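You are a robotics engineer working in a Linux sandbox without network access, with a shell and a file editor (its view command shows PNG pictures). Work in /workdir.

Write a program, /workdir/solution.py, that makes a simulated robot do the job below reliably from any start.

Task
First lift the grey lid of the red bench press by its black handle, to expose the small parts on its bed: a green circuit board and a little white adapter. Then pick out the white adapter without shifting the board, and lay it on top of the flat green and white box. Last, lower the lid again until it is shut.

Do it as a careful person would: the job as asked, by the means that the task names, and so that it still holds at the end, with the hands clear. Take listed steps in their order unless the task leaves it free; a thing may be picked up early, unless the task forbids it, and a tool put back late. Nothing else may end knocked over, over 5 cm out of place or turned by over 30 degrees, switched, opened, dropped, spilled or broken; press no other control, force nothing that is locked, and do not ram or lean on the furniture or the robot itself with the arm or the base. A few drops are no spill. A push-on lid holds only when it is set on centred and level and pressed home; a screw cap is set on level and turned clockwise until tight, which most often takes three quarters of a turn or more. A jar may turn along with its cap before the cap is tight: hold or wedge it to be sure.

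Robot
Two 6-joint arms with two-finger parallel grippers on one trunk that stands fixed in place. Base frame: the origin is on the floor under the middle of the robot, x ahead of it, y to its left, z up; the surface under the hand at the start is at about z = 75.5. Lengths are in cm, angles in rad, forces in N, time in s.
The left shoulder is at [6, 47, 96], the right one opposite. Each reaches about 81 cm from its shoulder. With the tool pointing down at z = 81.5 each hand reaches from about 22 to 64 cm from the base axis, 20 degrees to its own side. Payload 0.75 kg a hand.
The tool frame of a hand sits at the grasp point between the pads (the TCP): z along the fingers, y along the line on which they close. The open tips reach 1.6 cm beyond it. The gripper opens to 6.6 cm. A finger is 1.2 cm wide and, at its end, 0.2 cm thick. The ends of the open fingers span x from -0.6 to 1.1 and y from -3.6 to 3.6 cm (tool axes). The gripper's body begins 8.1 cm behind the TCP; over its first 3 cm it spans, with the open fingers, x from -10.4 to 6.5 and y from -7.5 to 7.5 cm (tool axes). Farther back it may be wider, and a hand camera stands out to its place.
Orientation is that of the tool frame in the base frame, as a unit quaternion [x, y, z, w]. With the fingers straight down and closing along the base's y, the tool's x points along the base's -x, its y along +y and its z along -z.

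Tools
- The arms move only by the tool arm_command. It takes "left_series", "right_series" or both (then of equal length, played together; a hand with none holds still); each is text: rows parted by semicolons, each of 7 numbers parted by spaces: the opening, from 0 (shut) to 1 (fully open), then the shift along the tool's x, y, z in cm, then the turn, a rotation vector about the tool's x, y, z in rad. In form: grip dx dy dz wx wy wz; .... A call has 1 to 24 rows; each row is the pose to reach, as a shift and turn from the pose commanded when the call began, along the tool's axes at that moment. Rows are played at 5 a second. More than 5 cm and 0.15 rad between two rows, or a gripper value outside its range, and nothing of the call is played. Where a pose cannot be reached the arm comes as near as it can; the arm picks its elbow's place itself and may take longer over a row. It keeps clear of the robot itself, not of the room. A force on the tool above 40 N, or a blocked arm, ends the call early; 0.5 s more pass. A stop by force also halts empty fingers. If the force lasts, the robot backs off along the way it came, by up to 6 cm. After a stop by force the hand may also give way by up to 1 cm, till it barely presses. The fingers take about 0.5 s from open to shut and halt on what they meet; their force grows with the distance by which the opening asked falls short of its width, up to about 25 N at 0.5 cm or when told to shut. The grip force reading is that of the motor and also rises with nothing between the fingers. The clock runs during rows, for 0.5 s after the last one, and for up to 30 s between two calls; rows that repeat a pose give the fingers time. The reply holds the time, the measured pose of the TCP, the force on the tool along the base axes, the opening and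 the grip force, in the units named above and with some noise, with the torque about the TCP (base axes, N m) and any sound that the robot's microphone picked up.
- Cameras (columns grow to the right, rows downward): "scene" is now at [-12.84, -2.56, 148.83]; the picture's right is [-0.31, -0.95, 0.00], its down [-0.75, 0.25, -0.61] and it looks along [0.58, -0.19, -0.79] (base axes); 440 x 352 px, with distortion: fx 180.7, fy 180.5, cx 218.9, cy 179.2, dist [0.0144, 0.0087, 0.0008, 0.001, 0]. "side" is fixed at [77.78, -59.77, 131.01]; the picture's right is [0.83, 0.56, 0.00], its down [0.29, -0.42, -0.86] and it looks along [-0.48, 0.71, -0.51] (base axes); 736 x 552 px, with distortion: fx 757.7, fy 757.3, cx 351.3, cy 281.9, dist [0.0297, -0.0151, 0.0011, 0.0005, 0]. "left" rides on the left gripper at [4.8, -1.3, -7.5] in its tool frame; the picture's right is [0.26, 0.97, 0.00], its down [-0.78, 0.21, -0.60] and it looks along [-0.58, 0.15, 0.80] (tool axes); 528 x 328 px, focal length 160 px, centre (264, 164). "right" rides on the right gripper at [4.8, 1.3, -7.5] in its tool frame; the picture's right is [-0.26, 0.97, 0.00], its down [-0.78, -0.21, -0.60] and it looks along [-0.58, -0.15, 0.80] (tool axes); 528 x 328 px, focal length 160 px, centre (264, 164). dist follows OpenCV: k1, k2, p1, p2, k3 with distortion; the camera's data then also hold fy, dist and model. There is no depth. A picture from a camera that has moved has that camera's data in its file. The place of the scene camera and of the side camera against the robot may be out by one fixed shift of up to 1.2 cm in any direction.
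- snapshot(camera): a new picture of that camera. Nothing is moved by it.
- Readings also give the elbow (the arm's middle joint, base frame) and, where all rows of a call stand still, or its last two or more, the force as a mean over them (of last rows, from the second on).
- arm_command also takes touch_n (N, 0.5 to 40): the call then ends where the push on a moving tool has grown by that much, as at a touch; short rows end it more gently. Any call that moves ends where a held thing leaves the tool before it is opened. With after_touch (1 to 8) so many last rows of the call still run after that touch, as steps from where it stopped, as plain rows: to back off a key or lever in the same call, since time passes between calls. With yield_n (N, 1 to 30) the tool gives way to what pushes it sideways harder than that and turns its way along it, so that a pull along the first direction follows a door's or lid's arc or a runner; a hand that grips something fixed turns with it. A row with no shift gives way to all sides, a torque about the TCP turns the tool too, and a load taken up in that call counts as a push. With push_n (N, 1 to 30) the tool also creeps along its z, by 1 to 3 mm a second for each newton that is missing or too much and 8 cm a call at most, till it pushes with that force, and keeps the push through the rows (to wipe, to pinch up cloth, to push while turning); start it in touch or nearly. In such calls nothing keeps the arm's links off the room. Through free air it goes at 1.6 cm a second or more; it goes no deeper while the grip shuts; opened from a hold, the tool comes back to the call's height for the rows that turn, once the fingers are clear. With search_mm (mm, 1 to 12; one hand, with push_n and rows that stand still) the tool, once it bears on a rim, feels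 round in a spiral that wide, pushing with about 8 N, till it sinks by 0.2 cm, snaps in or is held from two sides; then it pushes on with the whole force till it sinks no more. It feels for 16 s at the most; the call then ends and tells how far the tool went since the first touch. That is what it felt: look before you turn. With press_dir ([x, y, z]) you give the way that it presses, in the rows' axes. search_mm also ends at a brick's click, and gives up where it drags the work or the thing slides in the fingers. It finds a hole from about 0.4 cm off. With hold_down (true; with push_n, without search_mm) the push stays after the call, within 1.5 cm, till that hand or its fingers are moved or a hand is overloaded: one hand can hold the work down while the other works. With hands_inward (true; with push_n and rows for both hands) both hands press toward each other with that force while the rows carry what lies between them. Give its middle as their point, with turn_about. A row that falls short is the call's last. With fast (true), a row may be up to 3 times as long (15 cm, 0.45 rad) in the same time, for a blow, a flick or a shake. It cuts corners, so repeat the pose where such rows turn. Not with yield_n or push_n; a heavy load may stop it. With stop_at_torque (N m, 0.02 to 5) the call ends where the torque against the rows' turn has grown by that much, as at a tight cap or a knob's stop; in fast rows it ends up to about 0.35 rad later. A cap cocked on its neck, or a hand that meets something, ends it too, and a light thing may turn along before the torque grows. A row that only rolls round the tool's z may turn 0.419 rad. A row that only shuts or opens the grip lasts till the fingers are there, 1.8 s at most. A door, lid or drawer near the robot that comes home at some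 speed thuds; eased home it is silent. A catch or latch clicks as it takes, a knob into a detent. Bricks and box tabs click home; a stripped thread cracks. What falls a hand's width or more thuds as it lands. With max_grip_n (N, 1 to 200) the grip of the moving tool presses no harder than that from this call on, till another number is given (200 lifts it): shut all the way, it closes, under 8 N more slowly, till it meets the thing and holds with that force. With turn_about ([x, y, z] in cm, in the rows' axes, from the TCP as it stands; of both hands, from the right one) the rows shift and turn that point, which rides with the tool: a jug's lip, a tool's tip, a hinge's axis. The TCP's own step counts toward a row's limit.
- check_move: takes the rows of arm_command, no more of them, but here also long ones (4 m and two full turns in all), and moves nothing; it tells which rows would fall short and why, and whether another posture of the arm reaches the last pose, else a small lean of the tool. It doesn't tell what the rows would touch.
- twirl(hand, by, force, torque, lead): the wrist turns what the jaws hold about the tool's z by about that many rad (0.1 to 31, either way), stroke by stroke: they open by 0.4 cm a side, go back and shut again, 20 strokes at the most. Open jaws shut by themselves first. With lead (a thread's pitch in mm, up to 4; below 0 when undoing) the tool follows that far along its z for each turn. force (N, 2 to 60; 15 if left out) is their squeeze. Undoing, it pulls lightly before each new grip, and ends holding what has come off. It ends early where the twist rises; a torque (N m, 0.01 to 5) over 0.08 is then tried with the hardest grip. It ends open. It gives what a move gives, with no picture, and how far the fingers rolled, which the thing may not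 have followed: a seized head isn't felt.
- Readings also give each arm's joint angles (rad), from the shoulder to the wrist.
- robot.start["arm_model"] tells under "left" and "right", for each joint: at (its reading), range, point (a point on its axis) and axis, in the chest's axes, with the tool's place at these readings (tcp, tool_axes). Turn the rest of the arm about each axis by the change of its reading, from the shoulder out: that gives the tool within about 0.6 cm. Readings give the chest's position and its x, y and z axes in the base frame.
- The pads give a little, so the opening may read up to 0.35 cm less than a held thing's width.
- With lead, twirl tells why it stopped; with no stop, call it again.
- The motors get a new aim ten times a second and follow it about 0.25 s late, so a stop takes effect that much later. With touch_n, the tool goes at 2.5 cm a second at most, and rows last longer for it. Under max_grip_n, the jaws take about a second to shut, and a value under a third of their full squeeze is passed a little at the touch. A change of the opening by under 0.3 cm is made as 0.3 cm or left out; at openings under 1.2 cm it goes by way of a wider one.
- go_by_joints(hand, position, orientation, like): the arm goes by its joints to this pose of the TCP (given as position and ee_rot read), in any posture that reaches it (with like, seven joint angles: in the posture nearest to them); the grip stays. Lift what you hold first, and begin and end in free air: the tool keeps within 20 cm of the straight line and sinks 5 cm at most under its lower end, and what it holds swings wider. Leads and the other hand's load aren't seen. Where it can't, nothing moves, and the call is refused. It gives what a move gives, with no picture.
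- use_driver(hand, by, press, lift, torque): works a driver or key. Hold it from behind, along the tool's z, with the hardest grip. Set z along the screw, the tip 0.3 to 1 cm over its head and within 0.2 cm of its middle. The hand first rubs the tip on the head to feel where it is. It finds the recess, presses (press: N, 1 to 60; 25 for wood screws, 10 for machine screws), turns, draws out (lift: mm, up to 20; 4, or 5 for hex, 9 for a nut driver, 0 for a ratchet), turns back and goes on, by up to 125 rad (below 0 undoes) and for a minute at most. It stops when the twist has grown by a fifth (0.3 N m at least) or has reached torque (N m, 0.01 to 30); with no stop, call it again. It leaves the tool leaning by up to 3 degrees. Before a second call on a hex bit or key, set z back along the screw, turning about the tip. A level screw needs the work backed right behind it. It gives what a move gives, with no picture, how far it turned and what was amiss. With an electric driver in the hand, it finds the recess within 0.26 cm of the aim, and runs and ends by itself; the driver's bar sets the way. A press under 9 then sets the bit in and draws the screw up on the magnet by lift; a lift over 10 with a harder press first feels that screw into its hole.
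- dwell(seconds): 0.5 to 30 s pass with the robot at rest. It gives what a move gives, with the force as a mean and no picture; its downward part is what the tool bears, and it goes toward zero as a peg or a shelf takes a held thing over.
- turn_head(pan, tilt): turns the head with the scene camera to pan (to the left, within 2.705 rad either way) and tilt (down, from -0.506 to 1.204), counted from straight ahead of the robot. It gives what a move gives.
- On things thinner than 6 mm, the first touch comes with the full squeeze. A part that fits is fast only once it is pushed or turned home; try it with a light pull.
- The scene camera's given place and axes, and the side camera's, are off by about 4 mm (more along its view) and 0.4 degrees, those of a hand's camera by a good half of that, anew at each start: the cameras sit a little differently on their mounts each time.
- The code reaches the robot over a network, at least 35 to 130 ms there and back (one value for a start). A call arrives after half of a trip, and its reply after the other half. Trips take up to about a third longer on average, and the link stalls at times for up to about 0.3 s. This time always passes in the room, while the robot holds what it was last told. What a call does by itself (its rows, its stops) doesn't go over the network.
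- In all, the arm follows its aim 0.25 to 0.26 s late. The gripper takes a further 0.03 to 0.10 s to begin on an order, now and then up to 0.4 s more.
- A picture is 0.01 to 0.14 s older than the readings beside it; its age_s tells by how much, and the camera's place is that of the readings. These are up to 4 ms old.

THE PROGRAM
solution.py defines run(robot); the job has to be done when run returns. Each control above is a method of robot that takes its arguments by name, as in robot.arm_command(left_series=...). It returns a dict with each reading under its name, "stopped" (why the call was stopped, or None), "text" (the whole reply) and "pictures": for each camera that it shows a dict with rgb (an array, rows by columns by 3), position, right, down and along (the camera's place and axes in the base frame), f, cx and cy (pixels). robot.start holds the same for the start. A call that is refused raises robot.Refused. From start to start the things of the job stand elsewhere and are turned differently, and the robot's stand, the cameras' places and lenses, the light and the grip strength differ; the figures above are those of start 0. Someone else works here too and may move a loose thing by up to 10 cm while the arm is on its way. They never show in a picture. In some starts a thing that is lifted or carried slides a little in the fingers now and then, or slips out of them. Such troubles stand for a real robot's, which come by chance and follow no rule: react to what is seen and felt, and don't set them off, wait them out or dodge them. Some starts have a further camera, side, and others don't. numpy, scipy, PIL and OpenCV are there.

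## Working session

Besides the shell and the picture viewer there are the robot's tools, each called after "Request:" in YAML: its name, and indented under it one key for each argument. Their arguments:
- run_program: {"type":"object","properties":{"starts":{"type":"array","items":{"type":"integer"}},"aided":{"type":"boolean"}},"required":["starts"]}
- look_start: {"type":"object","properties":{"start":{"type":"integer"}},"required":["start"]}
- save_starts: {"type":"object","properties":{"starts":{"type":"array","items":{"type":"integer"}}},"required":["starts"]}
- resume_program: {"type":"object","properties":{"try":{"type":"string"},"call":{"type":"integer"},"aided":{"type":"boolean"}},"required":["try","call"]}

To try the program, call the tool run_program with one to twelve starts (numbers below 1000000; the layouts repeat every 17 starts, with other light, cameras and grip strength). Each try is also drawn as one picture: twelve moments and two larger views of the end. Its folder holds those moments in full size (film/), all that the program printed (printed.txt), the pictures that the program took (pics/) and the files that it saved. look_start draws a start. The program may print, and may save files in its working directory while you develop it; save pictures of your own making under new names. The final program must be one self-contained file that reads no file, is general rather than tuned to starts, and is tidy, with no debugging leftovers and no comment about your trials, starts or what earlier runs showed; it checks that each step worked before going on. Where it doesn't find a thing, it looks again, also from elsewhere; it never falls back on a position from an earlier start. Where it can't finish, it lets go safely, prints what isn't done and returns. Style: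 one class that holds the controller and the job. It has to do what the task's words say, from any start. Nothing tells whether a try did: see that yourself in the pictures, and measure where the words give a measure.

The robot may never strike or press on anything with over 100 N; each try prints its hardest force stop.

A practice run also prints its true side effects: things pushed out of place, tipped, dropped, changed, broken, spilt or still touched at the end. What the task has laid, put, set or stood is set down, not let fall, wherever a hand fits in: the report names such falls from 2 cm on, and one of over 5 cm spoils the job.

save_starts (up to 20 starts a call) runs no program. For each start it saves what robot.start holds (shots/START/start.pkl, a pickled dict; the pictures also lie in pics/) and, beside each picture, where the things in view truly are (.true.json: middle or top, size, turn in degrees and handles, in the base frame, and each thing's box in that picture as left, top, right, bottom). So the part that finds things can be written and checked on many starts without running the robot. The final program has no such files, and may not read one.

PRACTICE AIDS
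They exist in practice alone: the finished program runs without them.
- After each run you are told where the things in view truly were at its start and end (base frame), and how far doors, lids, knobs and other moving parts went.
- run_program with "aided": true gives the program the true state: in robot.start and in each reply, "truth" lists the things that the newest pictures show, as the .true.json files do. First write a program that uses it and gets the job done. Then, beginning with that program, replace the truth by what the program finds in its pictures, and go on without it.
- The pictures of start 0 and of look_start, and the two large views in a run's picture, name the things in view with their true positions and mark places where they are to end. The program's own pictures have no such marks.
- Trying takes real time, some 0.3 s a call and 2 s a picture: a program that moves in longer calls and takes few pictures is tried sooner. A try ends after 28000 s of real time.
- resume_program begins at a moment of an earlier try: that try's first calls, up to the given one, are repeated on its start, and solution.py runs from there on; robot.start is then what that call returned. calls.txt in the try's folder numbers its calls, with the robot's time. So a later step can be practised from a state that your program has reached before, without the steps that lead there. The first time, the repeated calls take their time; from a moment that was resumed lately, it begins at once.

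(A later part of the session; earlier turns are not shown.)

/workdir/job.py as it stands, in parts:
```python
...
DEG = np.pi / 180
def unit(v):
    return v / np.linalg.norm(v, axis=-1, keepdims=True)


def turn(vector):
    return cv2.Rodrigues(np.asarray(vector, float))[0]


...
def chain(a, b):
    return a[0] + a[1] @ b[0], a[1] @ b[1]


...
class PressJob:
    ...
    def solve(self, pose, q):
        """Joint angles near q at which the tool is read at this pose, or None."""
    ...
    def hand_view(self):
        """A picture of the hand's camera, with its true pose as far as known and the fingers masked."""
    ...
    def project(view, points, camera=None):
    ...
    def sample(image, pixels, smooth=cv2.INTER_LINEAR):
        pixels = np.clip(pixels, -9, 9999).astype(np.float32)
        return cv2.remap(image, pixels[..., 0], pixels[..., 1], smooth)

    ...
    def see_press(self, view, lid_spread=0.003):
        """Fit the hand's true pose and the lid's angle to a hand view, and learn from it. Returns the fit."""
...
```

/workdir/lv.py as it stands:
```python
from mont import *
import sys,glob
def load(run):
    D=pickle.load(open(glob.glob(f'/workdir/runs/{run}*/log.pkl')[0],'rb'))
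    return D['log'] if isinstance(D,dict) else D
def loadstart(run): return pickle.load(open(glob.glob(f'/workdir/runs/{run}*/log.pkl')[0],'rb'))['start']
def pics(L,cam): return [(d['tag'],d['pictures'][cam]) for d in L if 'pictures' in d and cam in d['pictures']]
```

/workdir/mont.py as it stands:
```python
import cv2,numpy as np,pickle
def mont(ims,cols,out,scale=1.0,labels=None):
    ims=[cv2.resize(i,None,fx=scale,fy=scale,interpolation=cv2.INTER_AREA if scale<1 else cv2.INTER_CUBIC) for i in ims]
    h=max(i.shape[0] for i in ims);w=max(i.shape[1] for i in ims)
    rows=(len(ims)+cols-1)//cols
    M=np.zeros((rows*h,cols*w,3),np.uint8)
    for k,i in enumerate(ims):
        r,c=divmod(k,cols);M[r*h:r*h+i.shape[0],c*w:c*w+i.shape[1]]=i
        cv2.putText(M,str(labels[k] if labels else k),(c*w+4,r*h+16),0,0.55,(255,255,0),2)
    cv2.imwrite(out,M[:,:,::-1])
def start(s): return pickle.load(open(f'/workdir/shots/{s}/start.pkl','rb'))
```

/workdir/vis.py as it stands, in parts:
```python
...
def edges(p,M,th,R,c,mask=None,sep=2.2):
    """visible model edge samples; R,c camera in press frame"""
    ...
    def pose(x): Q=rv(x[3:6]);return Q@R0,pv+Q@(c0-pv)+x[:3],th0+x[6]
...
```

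```bash
cd /workdir; python - <<'E'
from lv import *
np.set_printoptions(precision=2,suppress=True,linewidth=200)
L=load('006')
for i,d in enumerate(L):
    if d['call']=='snapshot': print(i,'snap',d['tag'],d['truth'].get('press lid',{}).get('now'));continue
    if i<11 or i>100: continue
    n=len(d['kw'].get('right_series','').split(';'))
    print(i,d['call'][:5],n,'t',d['t'],np.array(d['right_position']),np.array(d['right_wrist_force']),d['right_finger_gap'],np.array(d['right_joint angles'])[[0,1,3,4,5,6]],d['stopped'] or '')
E
```

```text
2 snap  -0.7
3 snap first -0.7
5 snap pre9 -0.7
10 snap pre3 -0.7
11 arm_c 3 t 17.0 [ 45.25 -12.87  83.45] [-11.2  -9.4   3.9] 3.2 [ 0.7   0.48  1.77  0.11  0.39 -1.04] 
12 arm_c 1 t 18.0 [ 45.32 -12.57  83.52] [-9.3 -8.5  3.5] 3.2 [ 0.7   0.48  1.77  0.12  0.38 -1.04] 
13 arm_c 1 t 18.8 [ 45.08 -12.75  83.29] [-0.5 -0.8  3.2] 3.2 [ 0.7   0.48  1.77  0.11  0.39 -1.04] 
14 arm_c 1 t 19.5 [ 45.23 -12.8   83.36] [-14.1 -10.6   1.8] 3.2 [ 0.7   0.48  1.77  0.11  0.4  -1.04] 
15 snap at -0.7
16 arm_c 3 t 21.7 [ 45.18 -12.76  83.07] [-5.9 -2.1 -0.1] 0.78 [ 0.7   0.49  1.77  0.12  0.4  -1.04] 
17 snap shut -0.9
18 arm_c 14 t 25.2 [ 58.79 -12.92  86.19] [-31.  -16.2  -2.2] 0.68 [ 0.49  0.97  0.7   0.26  1.23 -1.15] 
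19 snap held 104 102.1
20 arm_c 3 t 26.8 [ 59.03 -13.04  86.34] [-20.2 -11.2  -0.3] 1.56 [ 0.49  0.97  0.7   0.27  1.24 -1.15] 
21 dwell 1 t 28.9 [ 59.11 -13.04  86.38] [-3.  -2.7  3.1] 1.53 [ 0.49  0.97  0.69  0.27  1.23 -1.15] 
22 snap  1.6 101.3
23 arm_c 1 t 29.7 [ 59.02 -13.11  86.57] [34.8 17.3 -0.8] 1.53 [ 0.49  0.96  0.72  0.27  1.22 -1.15] 
24 arm_c 1 t 30.5 [ 58.9  -13.31  87.  ] [33.4 16.7 -0.9] 1.53 [ 0.49  0.94  0.74  0.26  1.22 -1.16] 
25 arm_c 1 t 31.3 [ 58.98 -13.33  87.05] [15.4  6.1 -3. ] 1.53 [ 0.49  0.94  0.74  0.26  1.21 -1.15] 
26 arm_c 1 t 32.1 [ 59.13 -13.21  87.09] [20.5  8.4 -0.8] 1.51 [ 0.49  0.93  0.75  0.26  1.2  -1.15] 
27 arm_c 1 t 32.9 [ 59.09 -13.16  87.16] [26.8 10.5  0.2] 1.51 [ 0.49  0.93  0.75  0.26  1.2  -1.15] 
28 snap  centred 103.9
29 arm_c 3 t 34.3 [ 58.97 -12.95  87.44] [27.2  9.9  1.5] 2.96 [ 0.49  0.93  0.75  0.27  1.19 -1.16] 
30 dwell 1 t 36.9 [ 58.92 -12.9   87.45] [22.8  8.5  1.5] 2.99 [ 0.49  0.93  0.75  0.27  1.19 -1.16] 
31 snap  3.0 98.4
32 arm_c 7 t 39.0 [ 57.96 -13.79  89.65] [28.1 16.1 -2.5] 2.99 [ 0.49  0.84  0.83  0.26  1.2  -1.17] 
33 snap  out 101.9
34 dwell 1 t 49.6 [ 57.89 -13.9   89.89] [18.1  9.4 -1.7] 2.99 [ 0.49  0.84  0.84  0.26  1.21 -1.17] 
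35 snap  later 102.7
36 arm_c 1 t 50.5 [ 58.38 -14.23  90.35] [-28.6 -13.4  -3.8] 3.02 [ 0.48  0.87  0.77  0.26  1.26 -1.16] 
37 arm_c 1 t 51.3 [ 58.74 -14.45  90.52] [-31.  -15.3  -4. ] 3.02 [ 0.47  0.88  0.73  0.26  1.28 -1.16] 
38 arm_c 5 t 52.9 [ 59.79 -13.56  88.38] [-17.6 -13.2   8.9] 2.94 [ 0.48  0.93  0.72  0.26  1.21 -1.15] 
39 arm_c 1 t 53.6 [ 59.69 -13.48  88.36] [30.2  8.1 22.7] 2.76 [ 0.48  0.93  0.73  0.27  1.2  -1.16] 
40 arm_c 1 t 54.9 [ 59.7  -13.52  88.41] [-7.3 -4.  -1. ] 2.91 [ 0.48  0.92  0.73  0.27  1.2  -1.17] stopped in row 1 (right hand): the force on the tool passed its limit at 40 N (the readings are from after the stop); the commanded pose is now the measured one
41 arm_c 1 t 56.2 [ 59.71 -13.56  88.4 ] [19.8  7.1 12.7] 2.86 [ 0.48  0.92  0.73  0.27  1.2  -1.16] 
42 arm_c 1 t 57.0 [ 59.7  -13.55  88.37] [18.5  2.3 18.8] 2.81 [ 0.48  0.92  0.73  0.27  1.2  -1.16] 
43 arm_c 3 t 58.8 [ 59.48 -13.48  87.38] [-12.4 -12.2   5.7] 0.99 [ 0.48  0.94  0.73  0.26  1.2  -1.16] 
44 snap  regrip 109.4
45 arm_c 1 t 60.2 [ 58.72 -13.48  87.97] [33.6 11.1  8.9] 0.99 [ 0.49  0.89  0.81  0.25  1.17 -1.15] 
46 snap held 98 102.9
47 arm_c 3 t 62.7 [ 58.8  -13.54  88.  ] [6.2 3.5 0.5] 1.53 [ 0.49  0.88  0.81  0.25  1.16 -1.16] 
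48 dwell 1 t 64.8 [ 58.81 -13.54  88.  ] [4.6 2.3 0.6] 1.53 [ 0.49  0.88  0.81  0.25  1.16 -1.16] 
49 snap  1.6 105.8
50 arm_c 1 t 65.6 [ 59.3  -13.36  87.75] [-16.8 -12.7   9.5] 1.4 [ 0.48  0.93  0.73  0.26  1.22 -1.16] 
51 arm_c 1 t 66.4 [ 59.43 -13.28  87.53] [10.8 -2.  20.2] 1.35 [ 0.48  0.94  0.72  0.26  1.21 -1.15] 
52 arm_c 1 t 67.6 [ 59.47 -13.29  87.57] [-0.7 -0.5 -0.3] 1.51 [ 0.48  0.94  0.73  0.26  1.2  -1.16] stopped in row 1 (right hand): the force on the tool passed its limit at 40 N (the readings are from after the stop); the commanded pose is now the measured one
53 arm_c 1 t 68.6 [ 59.41 -13.3   87.55] [-4.1 -4.5  3.5] 1.4 [ 0.48  0.94  0.73  0.27  1.21 -1.16] 
54 arm_c 1 t 69.4 [ 59.37 -13.29  87.58] [17.8  6.  10.2] 1.38 [ 0.48  0.94  0.73  0.26  1.21 -1.15] 
55 snap  centred 109.3
56 arm_c 3 t 71.3 [ 59.61 -13.34  87.91] [9.8 5.  2.6] 2.94 [ 0.48  0.93  0.73  0.27  1.2  -1.15] 
57 dwell 1 t 73.9 [ 59.61 -13.34  87.91] [8.2 4.5 2.3] 2.96 [ 0.48  0.93  0.73  0.27  1.2  -1.15] 
58 snap  3.0 106.0
59 arm_c 5 t 75.6 [ 58.36 -13.89  88.66] [25.6 14.1 -2. ] 2.99 [ 0.48  0.85  0.87  0.27  1.15 -1.17] 
60 snap  out 99.8
61 dwell 1 t 86.2 [ 58.2  -14.06  88.87] [11.4  7.1 -2.6] 2.99 [ 0.48  0.84  0.87  0.28  1.16 -1.17] 
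62 snap  later 99.9
63 arm_c 1 t 87.1 [ 57.69 -14.44  90.4 ] [29.5 14.7 -0.4] 2.99 [ 0.48  0.78  0.94  0.27  1.12 -1.18] 
64 arm_c 1 t 87.9 [ 57.97 -14.56  90.93] [ 5.   2.6 -5.9] 3.04 [ 0.48  0.76  0.95  0.26  1.11 -1.18] 
65 arm_c 1 t 88.6 [ 58.19 -14.32  90.85] [-26.5 -13.1  -3.6] 3.04 [ 0.48  0.79  0.91  0.27  1.13 -1.18] 
66 arm_c 1 t 89.4 [ 58.17 -14.47  90.82] [-19.9  -9.9  -2.9] 3.04 [ 0.48  0.79  0.91  0.27  1.14 -1.18] 
67 arm_c 4 t 90.8 [ 59.46 -13.55  88.92] [-17.8 -14.4   9.8] 2.94 [ 0.48  0.85  0.87  0.28  1.09 -1.17] 
68 arm_c 2 t 91.8 [ 59.46 -13.45  88.83] [-12.4 -12.8  15.6] 2.81 [ 0.48  0.85  0.85  0.27  1.1  -1.17] 
69 arm_c 1 t 92.6 [ 59.35 -13.4   88.8 ] [-14.8 -15.8  20.4] 2.65 [ 0.49  0.86  0.83  0.26  1.12 -1.17] 
70 arm_c 1 t 93.8 [ 59.38 -13.46  88.89] [-4.6 -2.8 -1.7] 2.55 [ 0.49  0.87  0.83  0.26  1.13 -1.17] stopped in row 1 (right hand): the force on the tool passed its limit at 40 N (the readings are from after the stop); the commanded pose is now the measured one
71 arm_c 1 t 94.6 [ 59.3  -13.5   88.94] [18.   5.6 13.4] 2.83 [ 0.49  0.87  0.82  0.26  1.14 -1.17] 
72 arm_c 3 t 96.3 [ 58.61 -13.23  87.57] [-13.8  -8.9   3.1] 0.0 [ 0.5   0.89  0.83  0.26  1.15 -1.17] 
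73 snap  regrip 110.0
74 arm_c 2 t 97.5 [ 57.65 -13.24  87.9 ] [24.  10.4  3.9] 0.0 [ 0.5   0.85  0.88  0.26  1.14 -1.16] 
75 snap held 93 103.7
76 arm_c 3 t 104.4 [ 57.61 -13.25  88.07] [3.4 1.6 1.5] 0.42 [ 0.5   0.84  0.89  0.26  1.14 -1.17] 
77 dwell 1 t 106.5 [ 57.6  -13.25  88.07] [ 0.7 -0.2  3.1] 0.42 [ 0.5   0.84  0.89  0.26  1.14 -1.17] 
78 snap  1.6 101.8
79 arm_c 2 t 107.6 [ 58.88 -13.26  87.52] [-28.6 -19.    7.8] 0.23 [ 0.49  0.94  0.71  0.26  1.24 -1.15] 
80 arm_c 1 t 108.3 [ 59.59 -13.22  87.4 ] [-10.4 -10.   11.9] 0.23 [ 0.48  0.96  0.7   0.27  1.22 -1.15] 
81 arm_c 1 t 109.1 [ 59.63 -13.12  87.14] [31.3 12.  19.9] 1.33 [ 0.49  0.95  0.71  0.27  1.2  -1.15] 
82 arm_c 1 t 109.9 [ 58.7  -13.16  85.85] [8.6 2.5 5.7] 1.53 [ 0.49  0.96  0.72  0.27  1.22 -1.16] 
83 arm_c 1 t 110.7 [ 58.15 -12.77  85.13] [-29.5 -16.   -1.2] 1.59 [ 0.5   0.98  0.71  0.27  1.24 -1.16] 
84 snap  centred 93.9
85 arm_c 3 t 113.5 [ 58.27 -12.78  85.07] [-3.2 -2.7  0.1] 2.99 [ 0.5   0.98  0.71  0.27  1.24 -1.16] 
86 dwell 1 t 116.1 [ 58.27 -12.77  85.07] [-2.7 -1.8 -0.5] 2.99 [ 0.5   0.98  0.71  0.27  1.24 -1.16] 
87 snap  3.0 87.1
88 arm_c 13 t 119.4 [ 55.69 -13.69  89.61] [14.7 11.4 -5.3] 3.04 [ 0.52  0.76  0.99  0.25  1.13 -1.17] 
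89 snap  out 74.6
90 dwell 1 t 130.0 [ 55.73 -13.85  90.12] [10.7  8.4 -4.3] 3.04 [ 0.51  0.74  1.    0.25  1.13 -1.17] 
91 snap  later 75.2
92 arm_c 1 t 130.9 [ 54.35 -14.33  92.22] [22.2 12.1  1. ] 2.99 [ 0.52  0.63  1.14  0.24  1.06 -1.17] 
93 arm_c 1 t 131.7 [ 54.24 -14.43  92.22] [23.2 12.7  1. ] 2.99 [ 0.53  0.62  1.15  0.23  1.05 -1.16] 
94 arm_c 4 t 133.1 [ 54.82 -13.1   88.61] [-19.5 -12.5   0. ] 2.99 [ 0.54  0.71  1.12  0.24  1.   -1.16] 
95 arm_c 1 t 133.8 [ 55.05 -12.86  88.62] [-20.1 -12.8  -0.7] 2.99 [ 0.54  0.71  1.12  0.24  0.99 -1.16] 
96 arm_c 1 t 134.6 [ 54.98 -12.92  88.57] [-9.8 -5.3  1.3] 2.99 [ 0.54  0.71  1.11  0.24  0.99 -1.17] 
97 arm_c 3 t 136.6 [ 55.1  -13.06  88.56] [-10.8  -5.2   0.6] 0.0 [ 0.54  0.72  1.11  0.24  0.99 -1.17] 
98 snap  regrip -0.7
99 arm_c 2 t 137.7 [ 56.79 -13.12  88.1 ] [-23.8 -12.3  -2. ] 0.0 [ 0.52  0.8   0.96  0.25  1.09 -1.17] 
100 snap held 88 -0.7
103 snap  1.6 -0.7
109 snap  centred -1.5
112 snap  3.0 -1.2
114 snap  out -0.7
116 snap  later -0.7
126 snap  regrip -1.0
128 snap held 83 78.5
131 snap  1.6 76.1
136 snap  centred 77.5
139 snap  3.0 73.2
141 snap  out -0.7
143 snap  later -0.7
148 snap  regrip -1.1
```

```bash
cd /workdir
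cat > t2.py <<'E'
from job import *
from mont import start
import types
np.set_printoptions(precision=2,suppress=True,linewidth=200)
R=types.SimpleNamespace(start=start(4));J=PressJob(R);print(J.arm.limits,J.arm.points,J.arm.axes)
def frame(z,y):
    z=unit(np.array(z,float));y=unit(y-z*(z@y));return np.column_stack([np.cross(y,z),y,z])
def at(target,z,y,off):
    A=frame(z,np.array(y,float));return chain(J.press,(np.array(target)-A@off,A))
def grip(th,phi,a,depth,y=-1.5):
    th,phi,a=th*DEG,phi*DEG,a*DEG
    return at(turn(Y*th)@J.BAR+Y*y,[np.sin(phi)*np.cos(a),np.sin(a),-np.cos(phi)*np.cos(a)],[-np.cos(phi),0,-np.sin(phi)],[0.3,0,1.55-depth])
def prong(th,phi):
    th,phi=th*DEG,phi*DEG
    return at(turn(Y*th)@np.array([-8.5,-7.52,-0.1]),[np.sin(phi),0,-np.cos(phi)],Y,[0.3,0,0.9])
def ik(p,q0):
    q=J.solve(p,np.array(q0));return np.full(6,np.nan) if q is None else q
if __name__=='__main__':
  for pv in [(53.7,-13.5),(53.7,-8.5),(58.7,-13.5),(53.7,-3.5),(58.7,-8.5),(63.7,-13.5)]:
    J.press=np.array([*pv,79.2]),np.eye(3);print(pv)
    for a in (20,28,36):
        print('  a',a,' '.join('%d:%.2f/%.2f'%(phi,ik(grip(96,phi,a,0.5),[.5,.8,.9,.2,1,-1.1])[2],ik(grip(0,phi,a,1),[.5,.8,.9,.2,1,-1.1])[4]) for phi in (8,12,16,20,24,28,32)))
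    for phi in (15,25,35,45):
        print('  prong',phi,ik(prong(110,phi),[.5,.8,.9,0,1,.4]),ik(prong(45,phi),[.5,.8,.9,0,1,.4]),ik(prong(0,phi),[.5,.8,.9,0,1,.4]))
E
python t2.py
```

```text
[[-3.05 -1.82  0.03 -3.05 -1.83 -3.05]
 [ 3.05  1.22  3.11  3.05  2.2   3.05]] [[  5.99 -47.01  91.2 ]
 [  5.99 -47.01  96.01]
 [ 13.51 -40.54 124.94]
 [ 28.67 -27.5  124.47]
 [ 36.25 -20.98 124.23]
 [ 36.15 -21.06 113.76]] [[ 0.    0.    1.  ]
 [-0.65  0.76  0.  ]
 [-0.65  0.76  0.  ]
 [ 0.76  0.65 -0.02]
 [-0.65  0.76  0.  ]
 [-0.01 -0.01 -1.  ]]
(53.7, -13.5)
  a 20 8:0.94/0.68 12:1.04/0.59 16:1.14/0.49 20:1.22/0.40 24:1.30/0.30 28:1.37/0.21 32:1.44/0.14
  a 28 8:1.04/0.62 12:1.13/0.53 16:1.22/0.44 20:1.29/0.34 24:1.36/0.25 28:1.43/0.16 32:1.49/0.09
  a 36 8:1.12/0.62 12:1.20/0.54 16:1.27/0.47 20:1.34/0.40 24:1.40/0.34 28:1.46/0.30 32:1.52/nan
  prong 15 [ 0.52  0.68  1.17 -0.15  1.07  0.57] [ 0.62  0.46  1.62 -0.2   0.85  0.73] [ 0.65  0.53  1.76 -0.26  0.66  0.84]
  prong 25 [ 0.55  0.59  1.37 -0.31  0.83  0.72] [ 0.67  0.41  1.77 -0.44  0.66  0.97] [ 0.7   0.49  1.88 -0.6   0.5   1.19]
  prong 35 [ 0.59  0.53  1.54 -0.57  0.63  0.98] [ 0.72  0.38  1.89 -0.82  0.54  1.36] [ 0.76  0.48  1.99 -1.13  0.45  1.75]
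  prong 45 [ 0.63  0.51  1.67 -1.02  0.51  1.43] [ 0.76  0.38  1.99 -1.32  0.53  1.88] [ 0.81  0.5   2.07 -1.63  0.54  2.28]
(53.7, -8.5)
  a 20 8:0.67/0.73 12:0.82/0.63 16:0.93/0.54 20:1.03/0.46 24:1.12/0.37 28:1.20/0.29 32:1.27/0.23
  a 28 8:0.84/0.63 12:0.95/0.54 16:1.05/0.45 20:1.13/0.35 24:1.21/0.26 28:1.28/0.16 32:1.34/0.07
  a 36 8:0.96/0.60 12:1.05/0.52 16:1.13/0.43 20:1.20/0.36 24:1.27/0.28 28:1.33/0.22 32:1.39/0.19
  prong 15 [ 0.6   0.79  0.96 -0.16  1.18  0.64] [ 0.7   0.55  1.46 -0.21  0.93  0.81] [ 0.74  0.61  1.6  -0.26  0.75  0.91]
  prong 25 [ 0.64  0.69  1.2  -0.32  0.93  0.78] [ 0.75  0.5   1.61 -0.43  0.75  1.03] [ 0.79  0.57  1.73 -0.56  0.6   1.22]
  prong 35 [ 0.67  0.62  1.37 -0.57  0.73  1.02] [ 0.8   0.47  1.73 -0.77  0.64  1.36] [ 0.85  0.56  1.83 -0.99  0.54  1.66]
  prong 45 [ 0.71  0.59  1.51 -0.94  0.61  1.4 ] [ 0.85  0.47  1.83 -1.18  0.61  1.79] [ 0.9   0.58  1.91 -1.43  0.59  2.12]
(58.7, -13.5)
  a 20 8:nan/0.79 12:0.55/0.69 16:0.74/0.59 20:0.87/0.49 24:0.99/0.39 28:1.08/0.30 32:1.17/0.20
  a 28 8:0.52/0.73 12:0.71/0.63 16:0.85/0.54 20:0.96/0.44 24:1.06/0.35 28:1.15/0.25 32:1.22/0.17
  a 36 8:0.67/0.72 12:0.81/0.63 16:0.92/0.55 20:1.02/0.48 24:1.10/0.41 28:1.18/0.35 32:1.25/0.30
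  prong 15 [ 0.48  0.88  0.8  -0.13  1.24  0.5 ] [ 0.56  0.59  1.4  -0.17  0.93  0.65] [ 0.59  0.63  1.56 -0.21  0.75  0.73]
  prong 25 [ 0.51  0.74  1.09 -0.26  0.94  0.62] [ 0.6   0.52  1.57 -0.37  0.72  0.84] [ 0.63  0.58  1.7  -0.49  0.55  1.01]
  prong 35 [ 0.54  0.67  1.3  -0.47  0.69  0.83] [ 0.64  0.48  1.71 -0.71  0.55  1.18] [ 0.67  0.56  1.82 -0.99  0.44  1.52]
  prong 45 [ 0.57  0.62  1.46 -0.86  0.52  1.21] [ 0.68  0.47  1.83 -1.22  0.49  1.7 ] [ 0.72  0.57  1.92 -1.56  0.48  2.11]
(53.7, -3.5)
  a 20 8:nan/0.79 12:0.34/0.71 16:0.61/0.62 20:0.76/0.54 24:0.87/0.46 28:0.97/0.39 32:1.06/0.34
  a 28 8:0.47/0.67 12:0.67/0.58 16:0.80/0.49 20:0.91/0.40 24:1.00/0.31 28:1.08/0.22 32:1.16/0.14
  a 36 8:0.70/0.60 12:0.82/0.51 16:0.92/0.43 20:1.01/0.34 24:1.09/0.26 28:1.16/0.18 32:1.22/0.12
  prong 15 [ 0.67  0.96  0.65 -0.17  1.34  0.69] [ 0.78  0.66  1.27 -0.21  1.03  0.87] [ 0.81  0.71  1.41 -0.25  0.86  0.96]
  prong 25 [ 0.71  0.81  0.96 -0.32  1.05  0.82] [ 0.83  0.6   1.42 -0.42  0.86  1.06] [ 0.87  0.66  1.54 -0.52  0.71  1.22]
  prong 35 [ 0.75  0.74  1.17 -0.55  0.85  1.03] [ 0.88  0.57  1.55 -0.71  0.74  1.35] [ 0.92  0.65  1.65 -0.87  0.64  1.59]
  prong 45 [ 0.79  0.7   1.32 -0.87  0.71  1.35] [ 0.93  0.56  1.65 -1.07  0.7   1.7 ] [ 0.97  0.66  1.73 -1.25  0.66  1.98]
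(58.7, -8.5)
  a 20 8:nan/0.84 12:nan/0.75 16:nan/0.65 20:0.57/0.55 24:0.74/0.46 28:0.87/0.37 32:0.97/0.29
  a 28 8:nan/0.75 12:nan/0.65 16:0.57/0.56 20:0.74/0.46 24:0.86/0.36 28:0.97/0.27 32:1.05/0.17
  a 36 8:nan/0.70 12:0.55/0.62 16:0.71/0.53 20:0.84/0.45 24:0.94/0.37 28:1.03/0.30 32:1.10/0.24
  prong 15 [ 0.55  1.08  0.4  -0.14  1.44  0.55] [ 0.64  0.68  1.23 -0.18  1.02  0.72] [ 0.67  0.71  1.4  -0.22  0.84  0.8 ]
  prong 25 [ 0.58  0.86  0.87 -0.27  1.06  0.67] [ 0.68  0.61  1.41 -0.38  0.81  0.9 ] [ 0.72  0.66  1.55 -0.47  0.65  1.05]
  prong 35 [ 0.62  0.76  1.11 -0.48  0.8   0.87] [ 0.73  0.57  1.56 -0.68  0.65  1.2 ] [ 0.76  0.64  1.67 -0.88  0.54  1.46]
  prong 45 [ 0.65  0.71  1.29 -0.81  0.63  1.19] [ 0.77  0.55  1.67 -1.1   0.58  1.62] [ 0.81  0.65  1.76 -1.36  0.55  1.96]
(63.7, -13.5)
  a 20 8:nan/0.93 12:nan/0.82 16:nan/0.71 20:nan/0.61 24:0.36/0.50 28:0.63/0.40 32:0.78/0.30
  a 28 8:nan/0.86 12:nan/0.76 16:nan/0.66 20:nan/0.56 24:0.56/0.46 28:0.73/0.36 32:0.86/0.26
  a 36 8:nan/0.83 12:nan/0.74 16:nan/0.66 20:0.43/0.57 24:0.64/0.49 28:0.78/0.42 32:0.89/0.36
  prong 15 [nan nan nan nan nan nan] [ 0.51  0.74  1.13 -0.15  1.05  0.57] [ 0.53  0.75  1.32 -0.18  0.85  0.63]
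  prong 25 [ 0.46  0.97  0.65 -0.21  1.13  0.52] [ 0.54  0.65  1.34 -0.31  0.8   0.72] [ 0.57  0.69  1.49 -0.4   0.62  0.85]
  prong 35 [ 0.49  0.83  0.98 -0.38  0.81  0.68] [ 0.58  0.59  1.51 -0.59  0.6   1.  ] [ 0.61  0.66  1.63 -0.82  0.46  1.28]
  prong 45 [ 0.51  0.76  1.2  -0.69  0.58  0.98] [ 0.61  0.57  1.64 -1.07  0.48  1.48] [ 0.64  0.66  1.74 -1.42  0.44  1.89]
```

```bash
cd /workdir; cat > ov.py <<'E'
from job import *
from lv import *
import types,copy
np.set_printoptions(precision=2,suppress=True,linewidth=200)
class Fake:
    def __init__(s,st): s.start=st;s.d=None
    def snapshot(s,camera): return s.d
def restore(run,i,L=None,st=None):
    L=L or load(run);st=st or loadstart(run)
    R=Fake(st);J=PressJob(R);d=L[i];j=d['job'];R.d=d
    J.arm=a=J.arms[j['hand']]
    for k in ('aim','command','q','gap','eye','fixes','precision','travel','sag'): setattr(a,k,copy.copy(j[k]))
    J.press=j['press'];J.lid=j['lid']
    return J
def draw(v,fit,scale=3,crop=None):
    im=cv2.resize(np.clip(v.image*1.6,0,255).astype(np.uint8),None,fx=scale,fy=scale,interpolation=cv2.INTER_CUBIC)
    if fit is not None:
        for p,m in zip(fit.edges.pixels,fit.matched):
            cv2.circle(im,tuple(((p+0.5)*scale).astype(int).tolist()),1,(0,255,0) if m else (255,0,255),-1)
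    if crop: im=im[crop[1]*scale:crop[3]*scale,crop[0]*scale:crop[2]*scale]
    return im
E
python - <<'E'
from ov import *
L=load('005');st=loadstart('005')
idx=[i for i,d in enumerate(L) if d['call']=='snapshot' and 'right' in d['pictures']]
ims=[]
for i in (idx[-5],idx[-4],idx[-3],idx[-2]):
    J=restore('005',i,L,st);v=J.hand_view();f=J.see_press(v,0.03);print(J.last_fit.quality)
    ims.append(draw(v,J.last_fit,4,(130,0,360,200)))
mont(ims,2,'v/a.png')
E
```

```text
0.4830827067669173
0.5816091954022988
0.6233766233766234
0.5787923416789397
```

View /workdir/v/a.png

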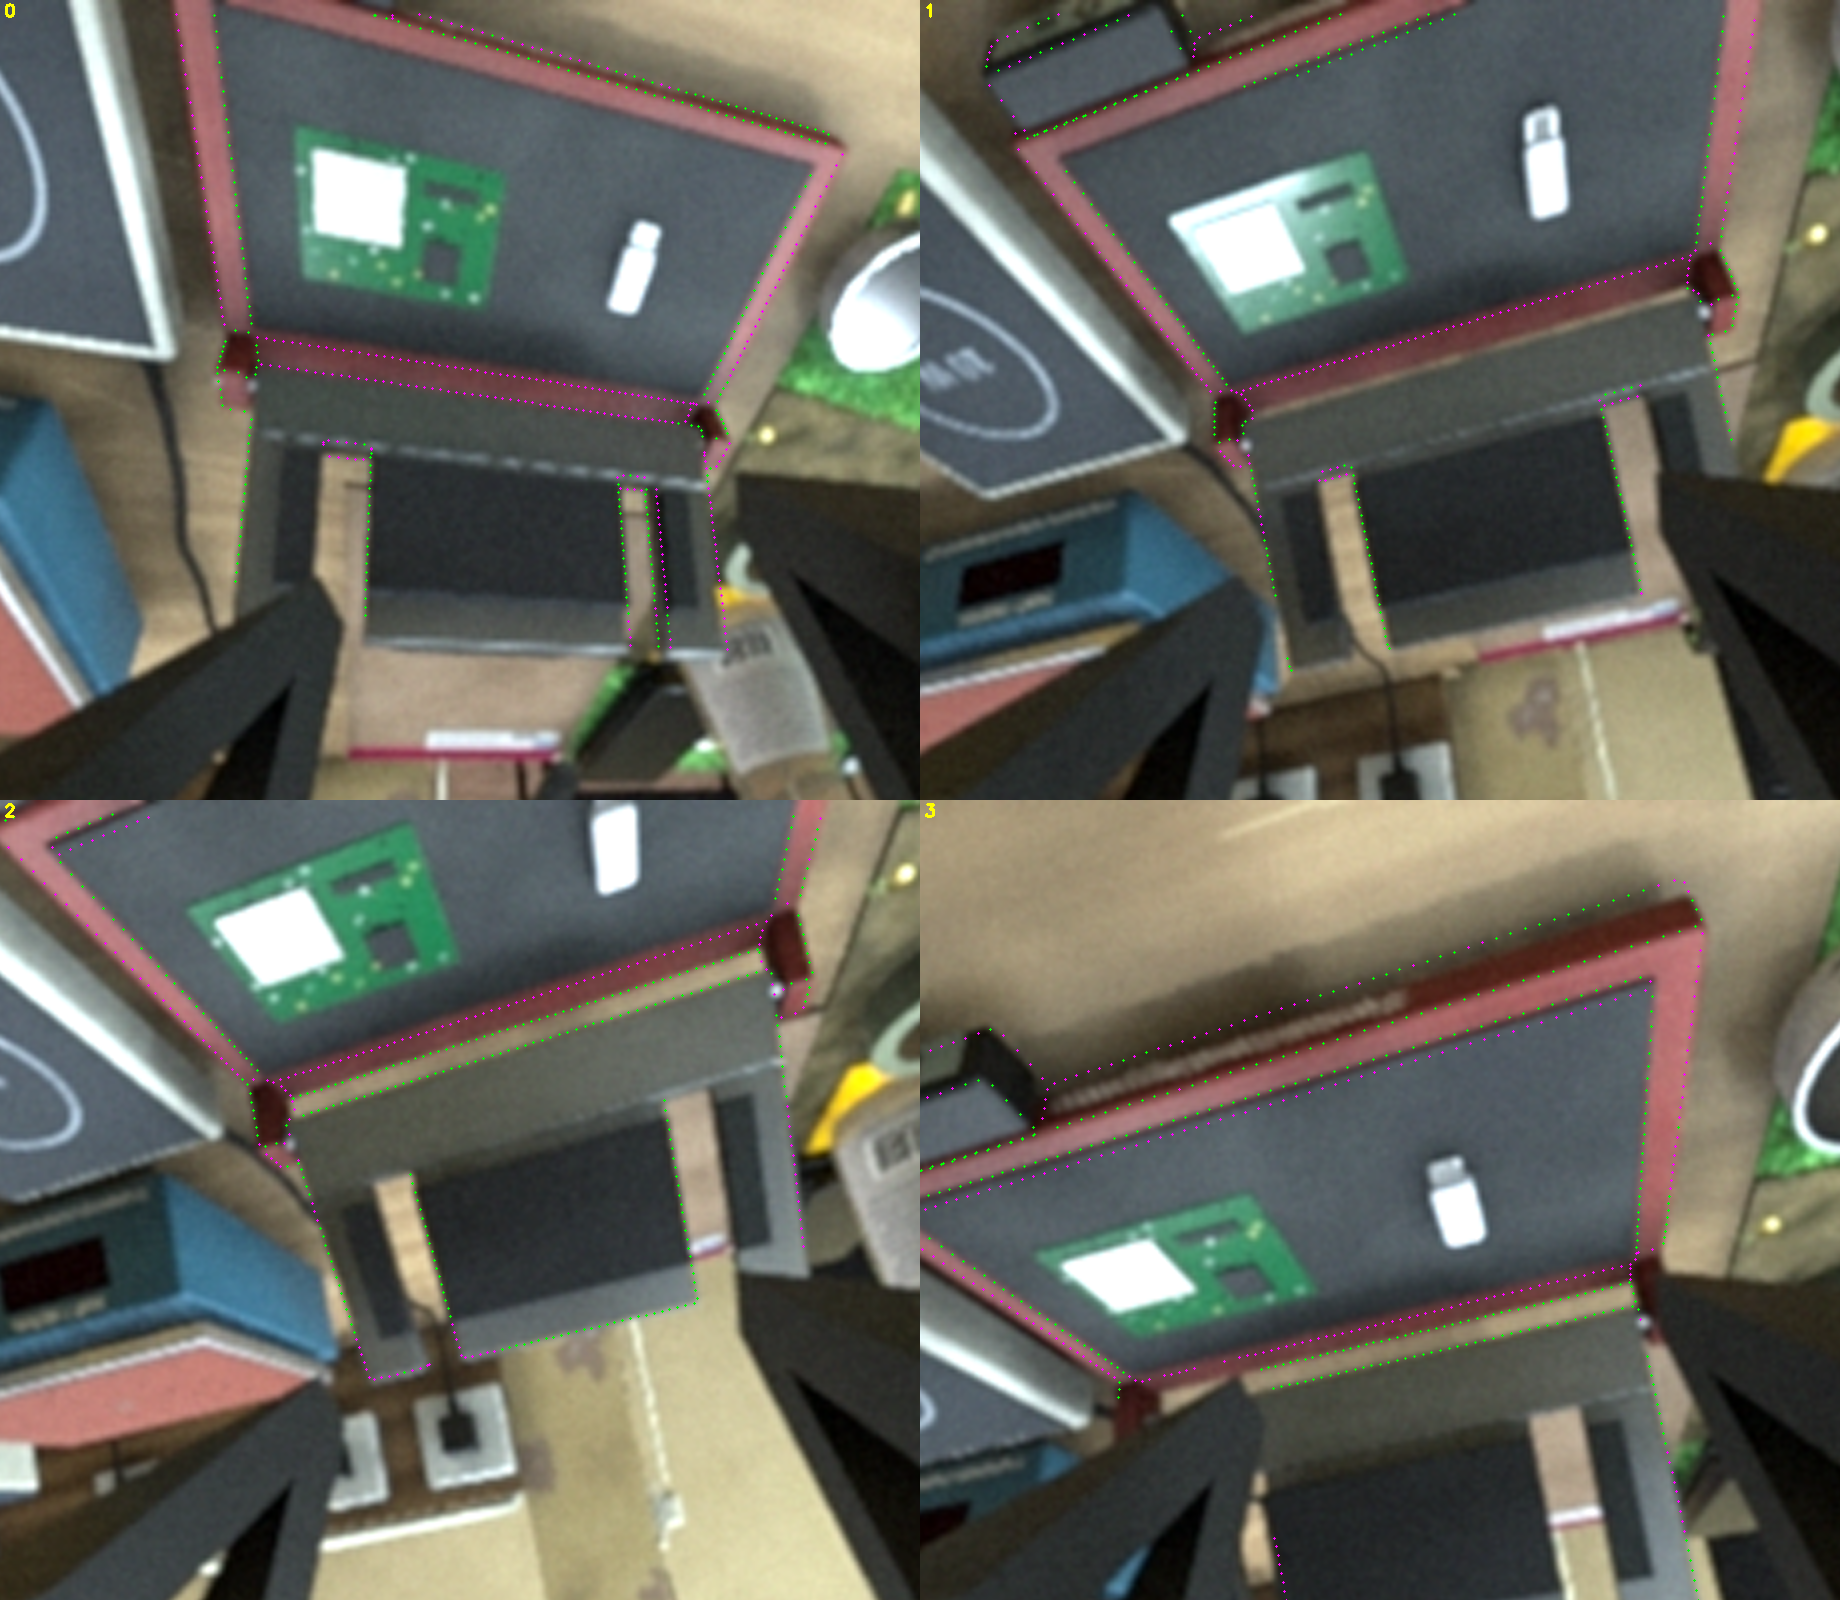

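```bash
cd /workdir; python - <<'E'
from ov import *
L=load('005');st=loadstart('005')
idx=[i for i,d in enumerate(L) if d['call']=='snapshot' and 'right' in d['pictures']]
ims=[]
for i in (idx[-5],idx[-4],idx[-3],idx[-2]):
    J=restore('005',i,L,st);v=J.hand_view();f=J.see_press(v,0.03)
    s=40
    g=np.stack(np.meshgrid(np.arange(-10.5,1.5,1/s),np.arange(-10,10,1/s),indexing='ij'),-1)
    P=np.dstack([g,np.full(g.shape[:2],-0.6)])@turn(Y*110*DEG).T@J.press[1].T+J.press[0]
    im=np.clip(J.sample(v.image,J.project(v,P),cv2.INTER_CUBIC)*2.2,0,255).astype(np.uint8)
    for x in range(-10,2): cv2.putText(im,str(x),(0,int((x+10.5)*s)+4),0,0.4,(255,255,0),1);cv2.line(im,(22,int((x+10.5)*s)),(40,int((x+10.5)*s)),(255,255,0))
    for y in range(-9,10): cv2.line(im,(int((y+10)*s),0),(int((y+10)*s),12),(255,255,0))
    ims.append(im)
mont(ims,2,'v/a.png')
E
```

```text
(no output)
```

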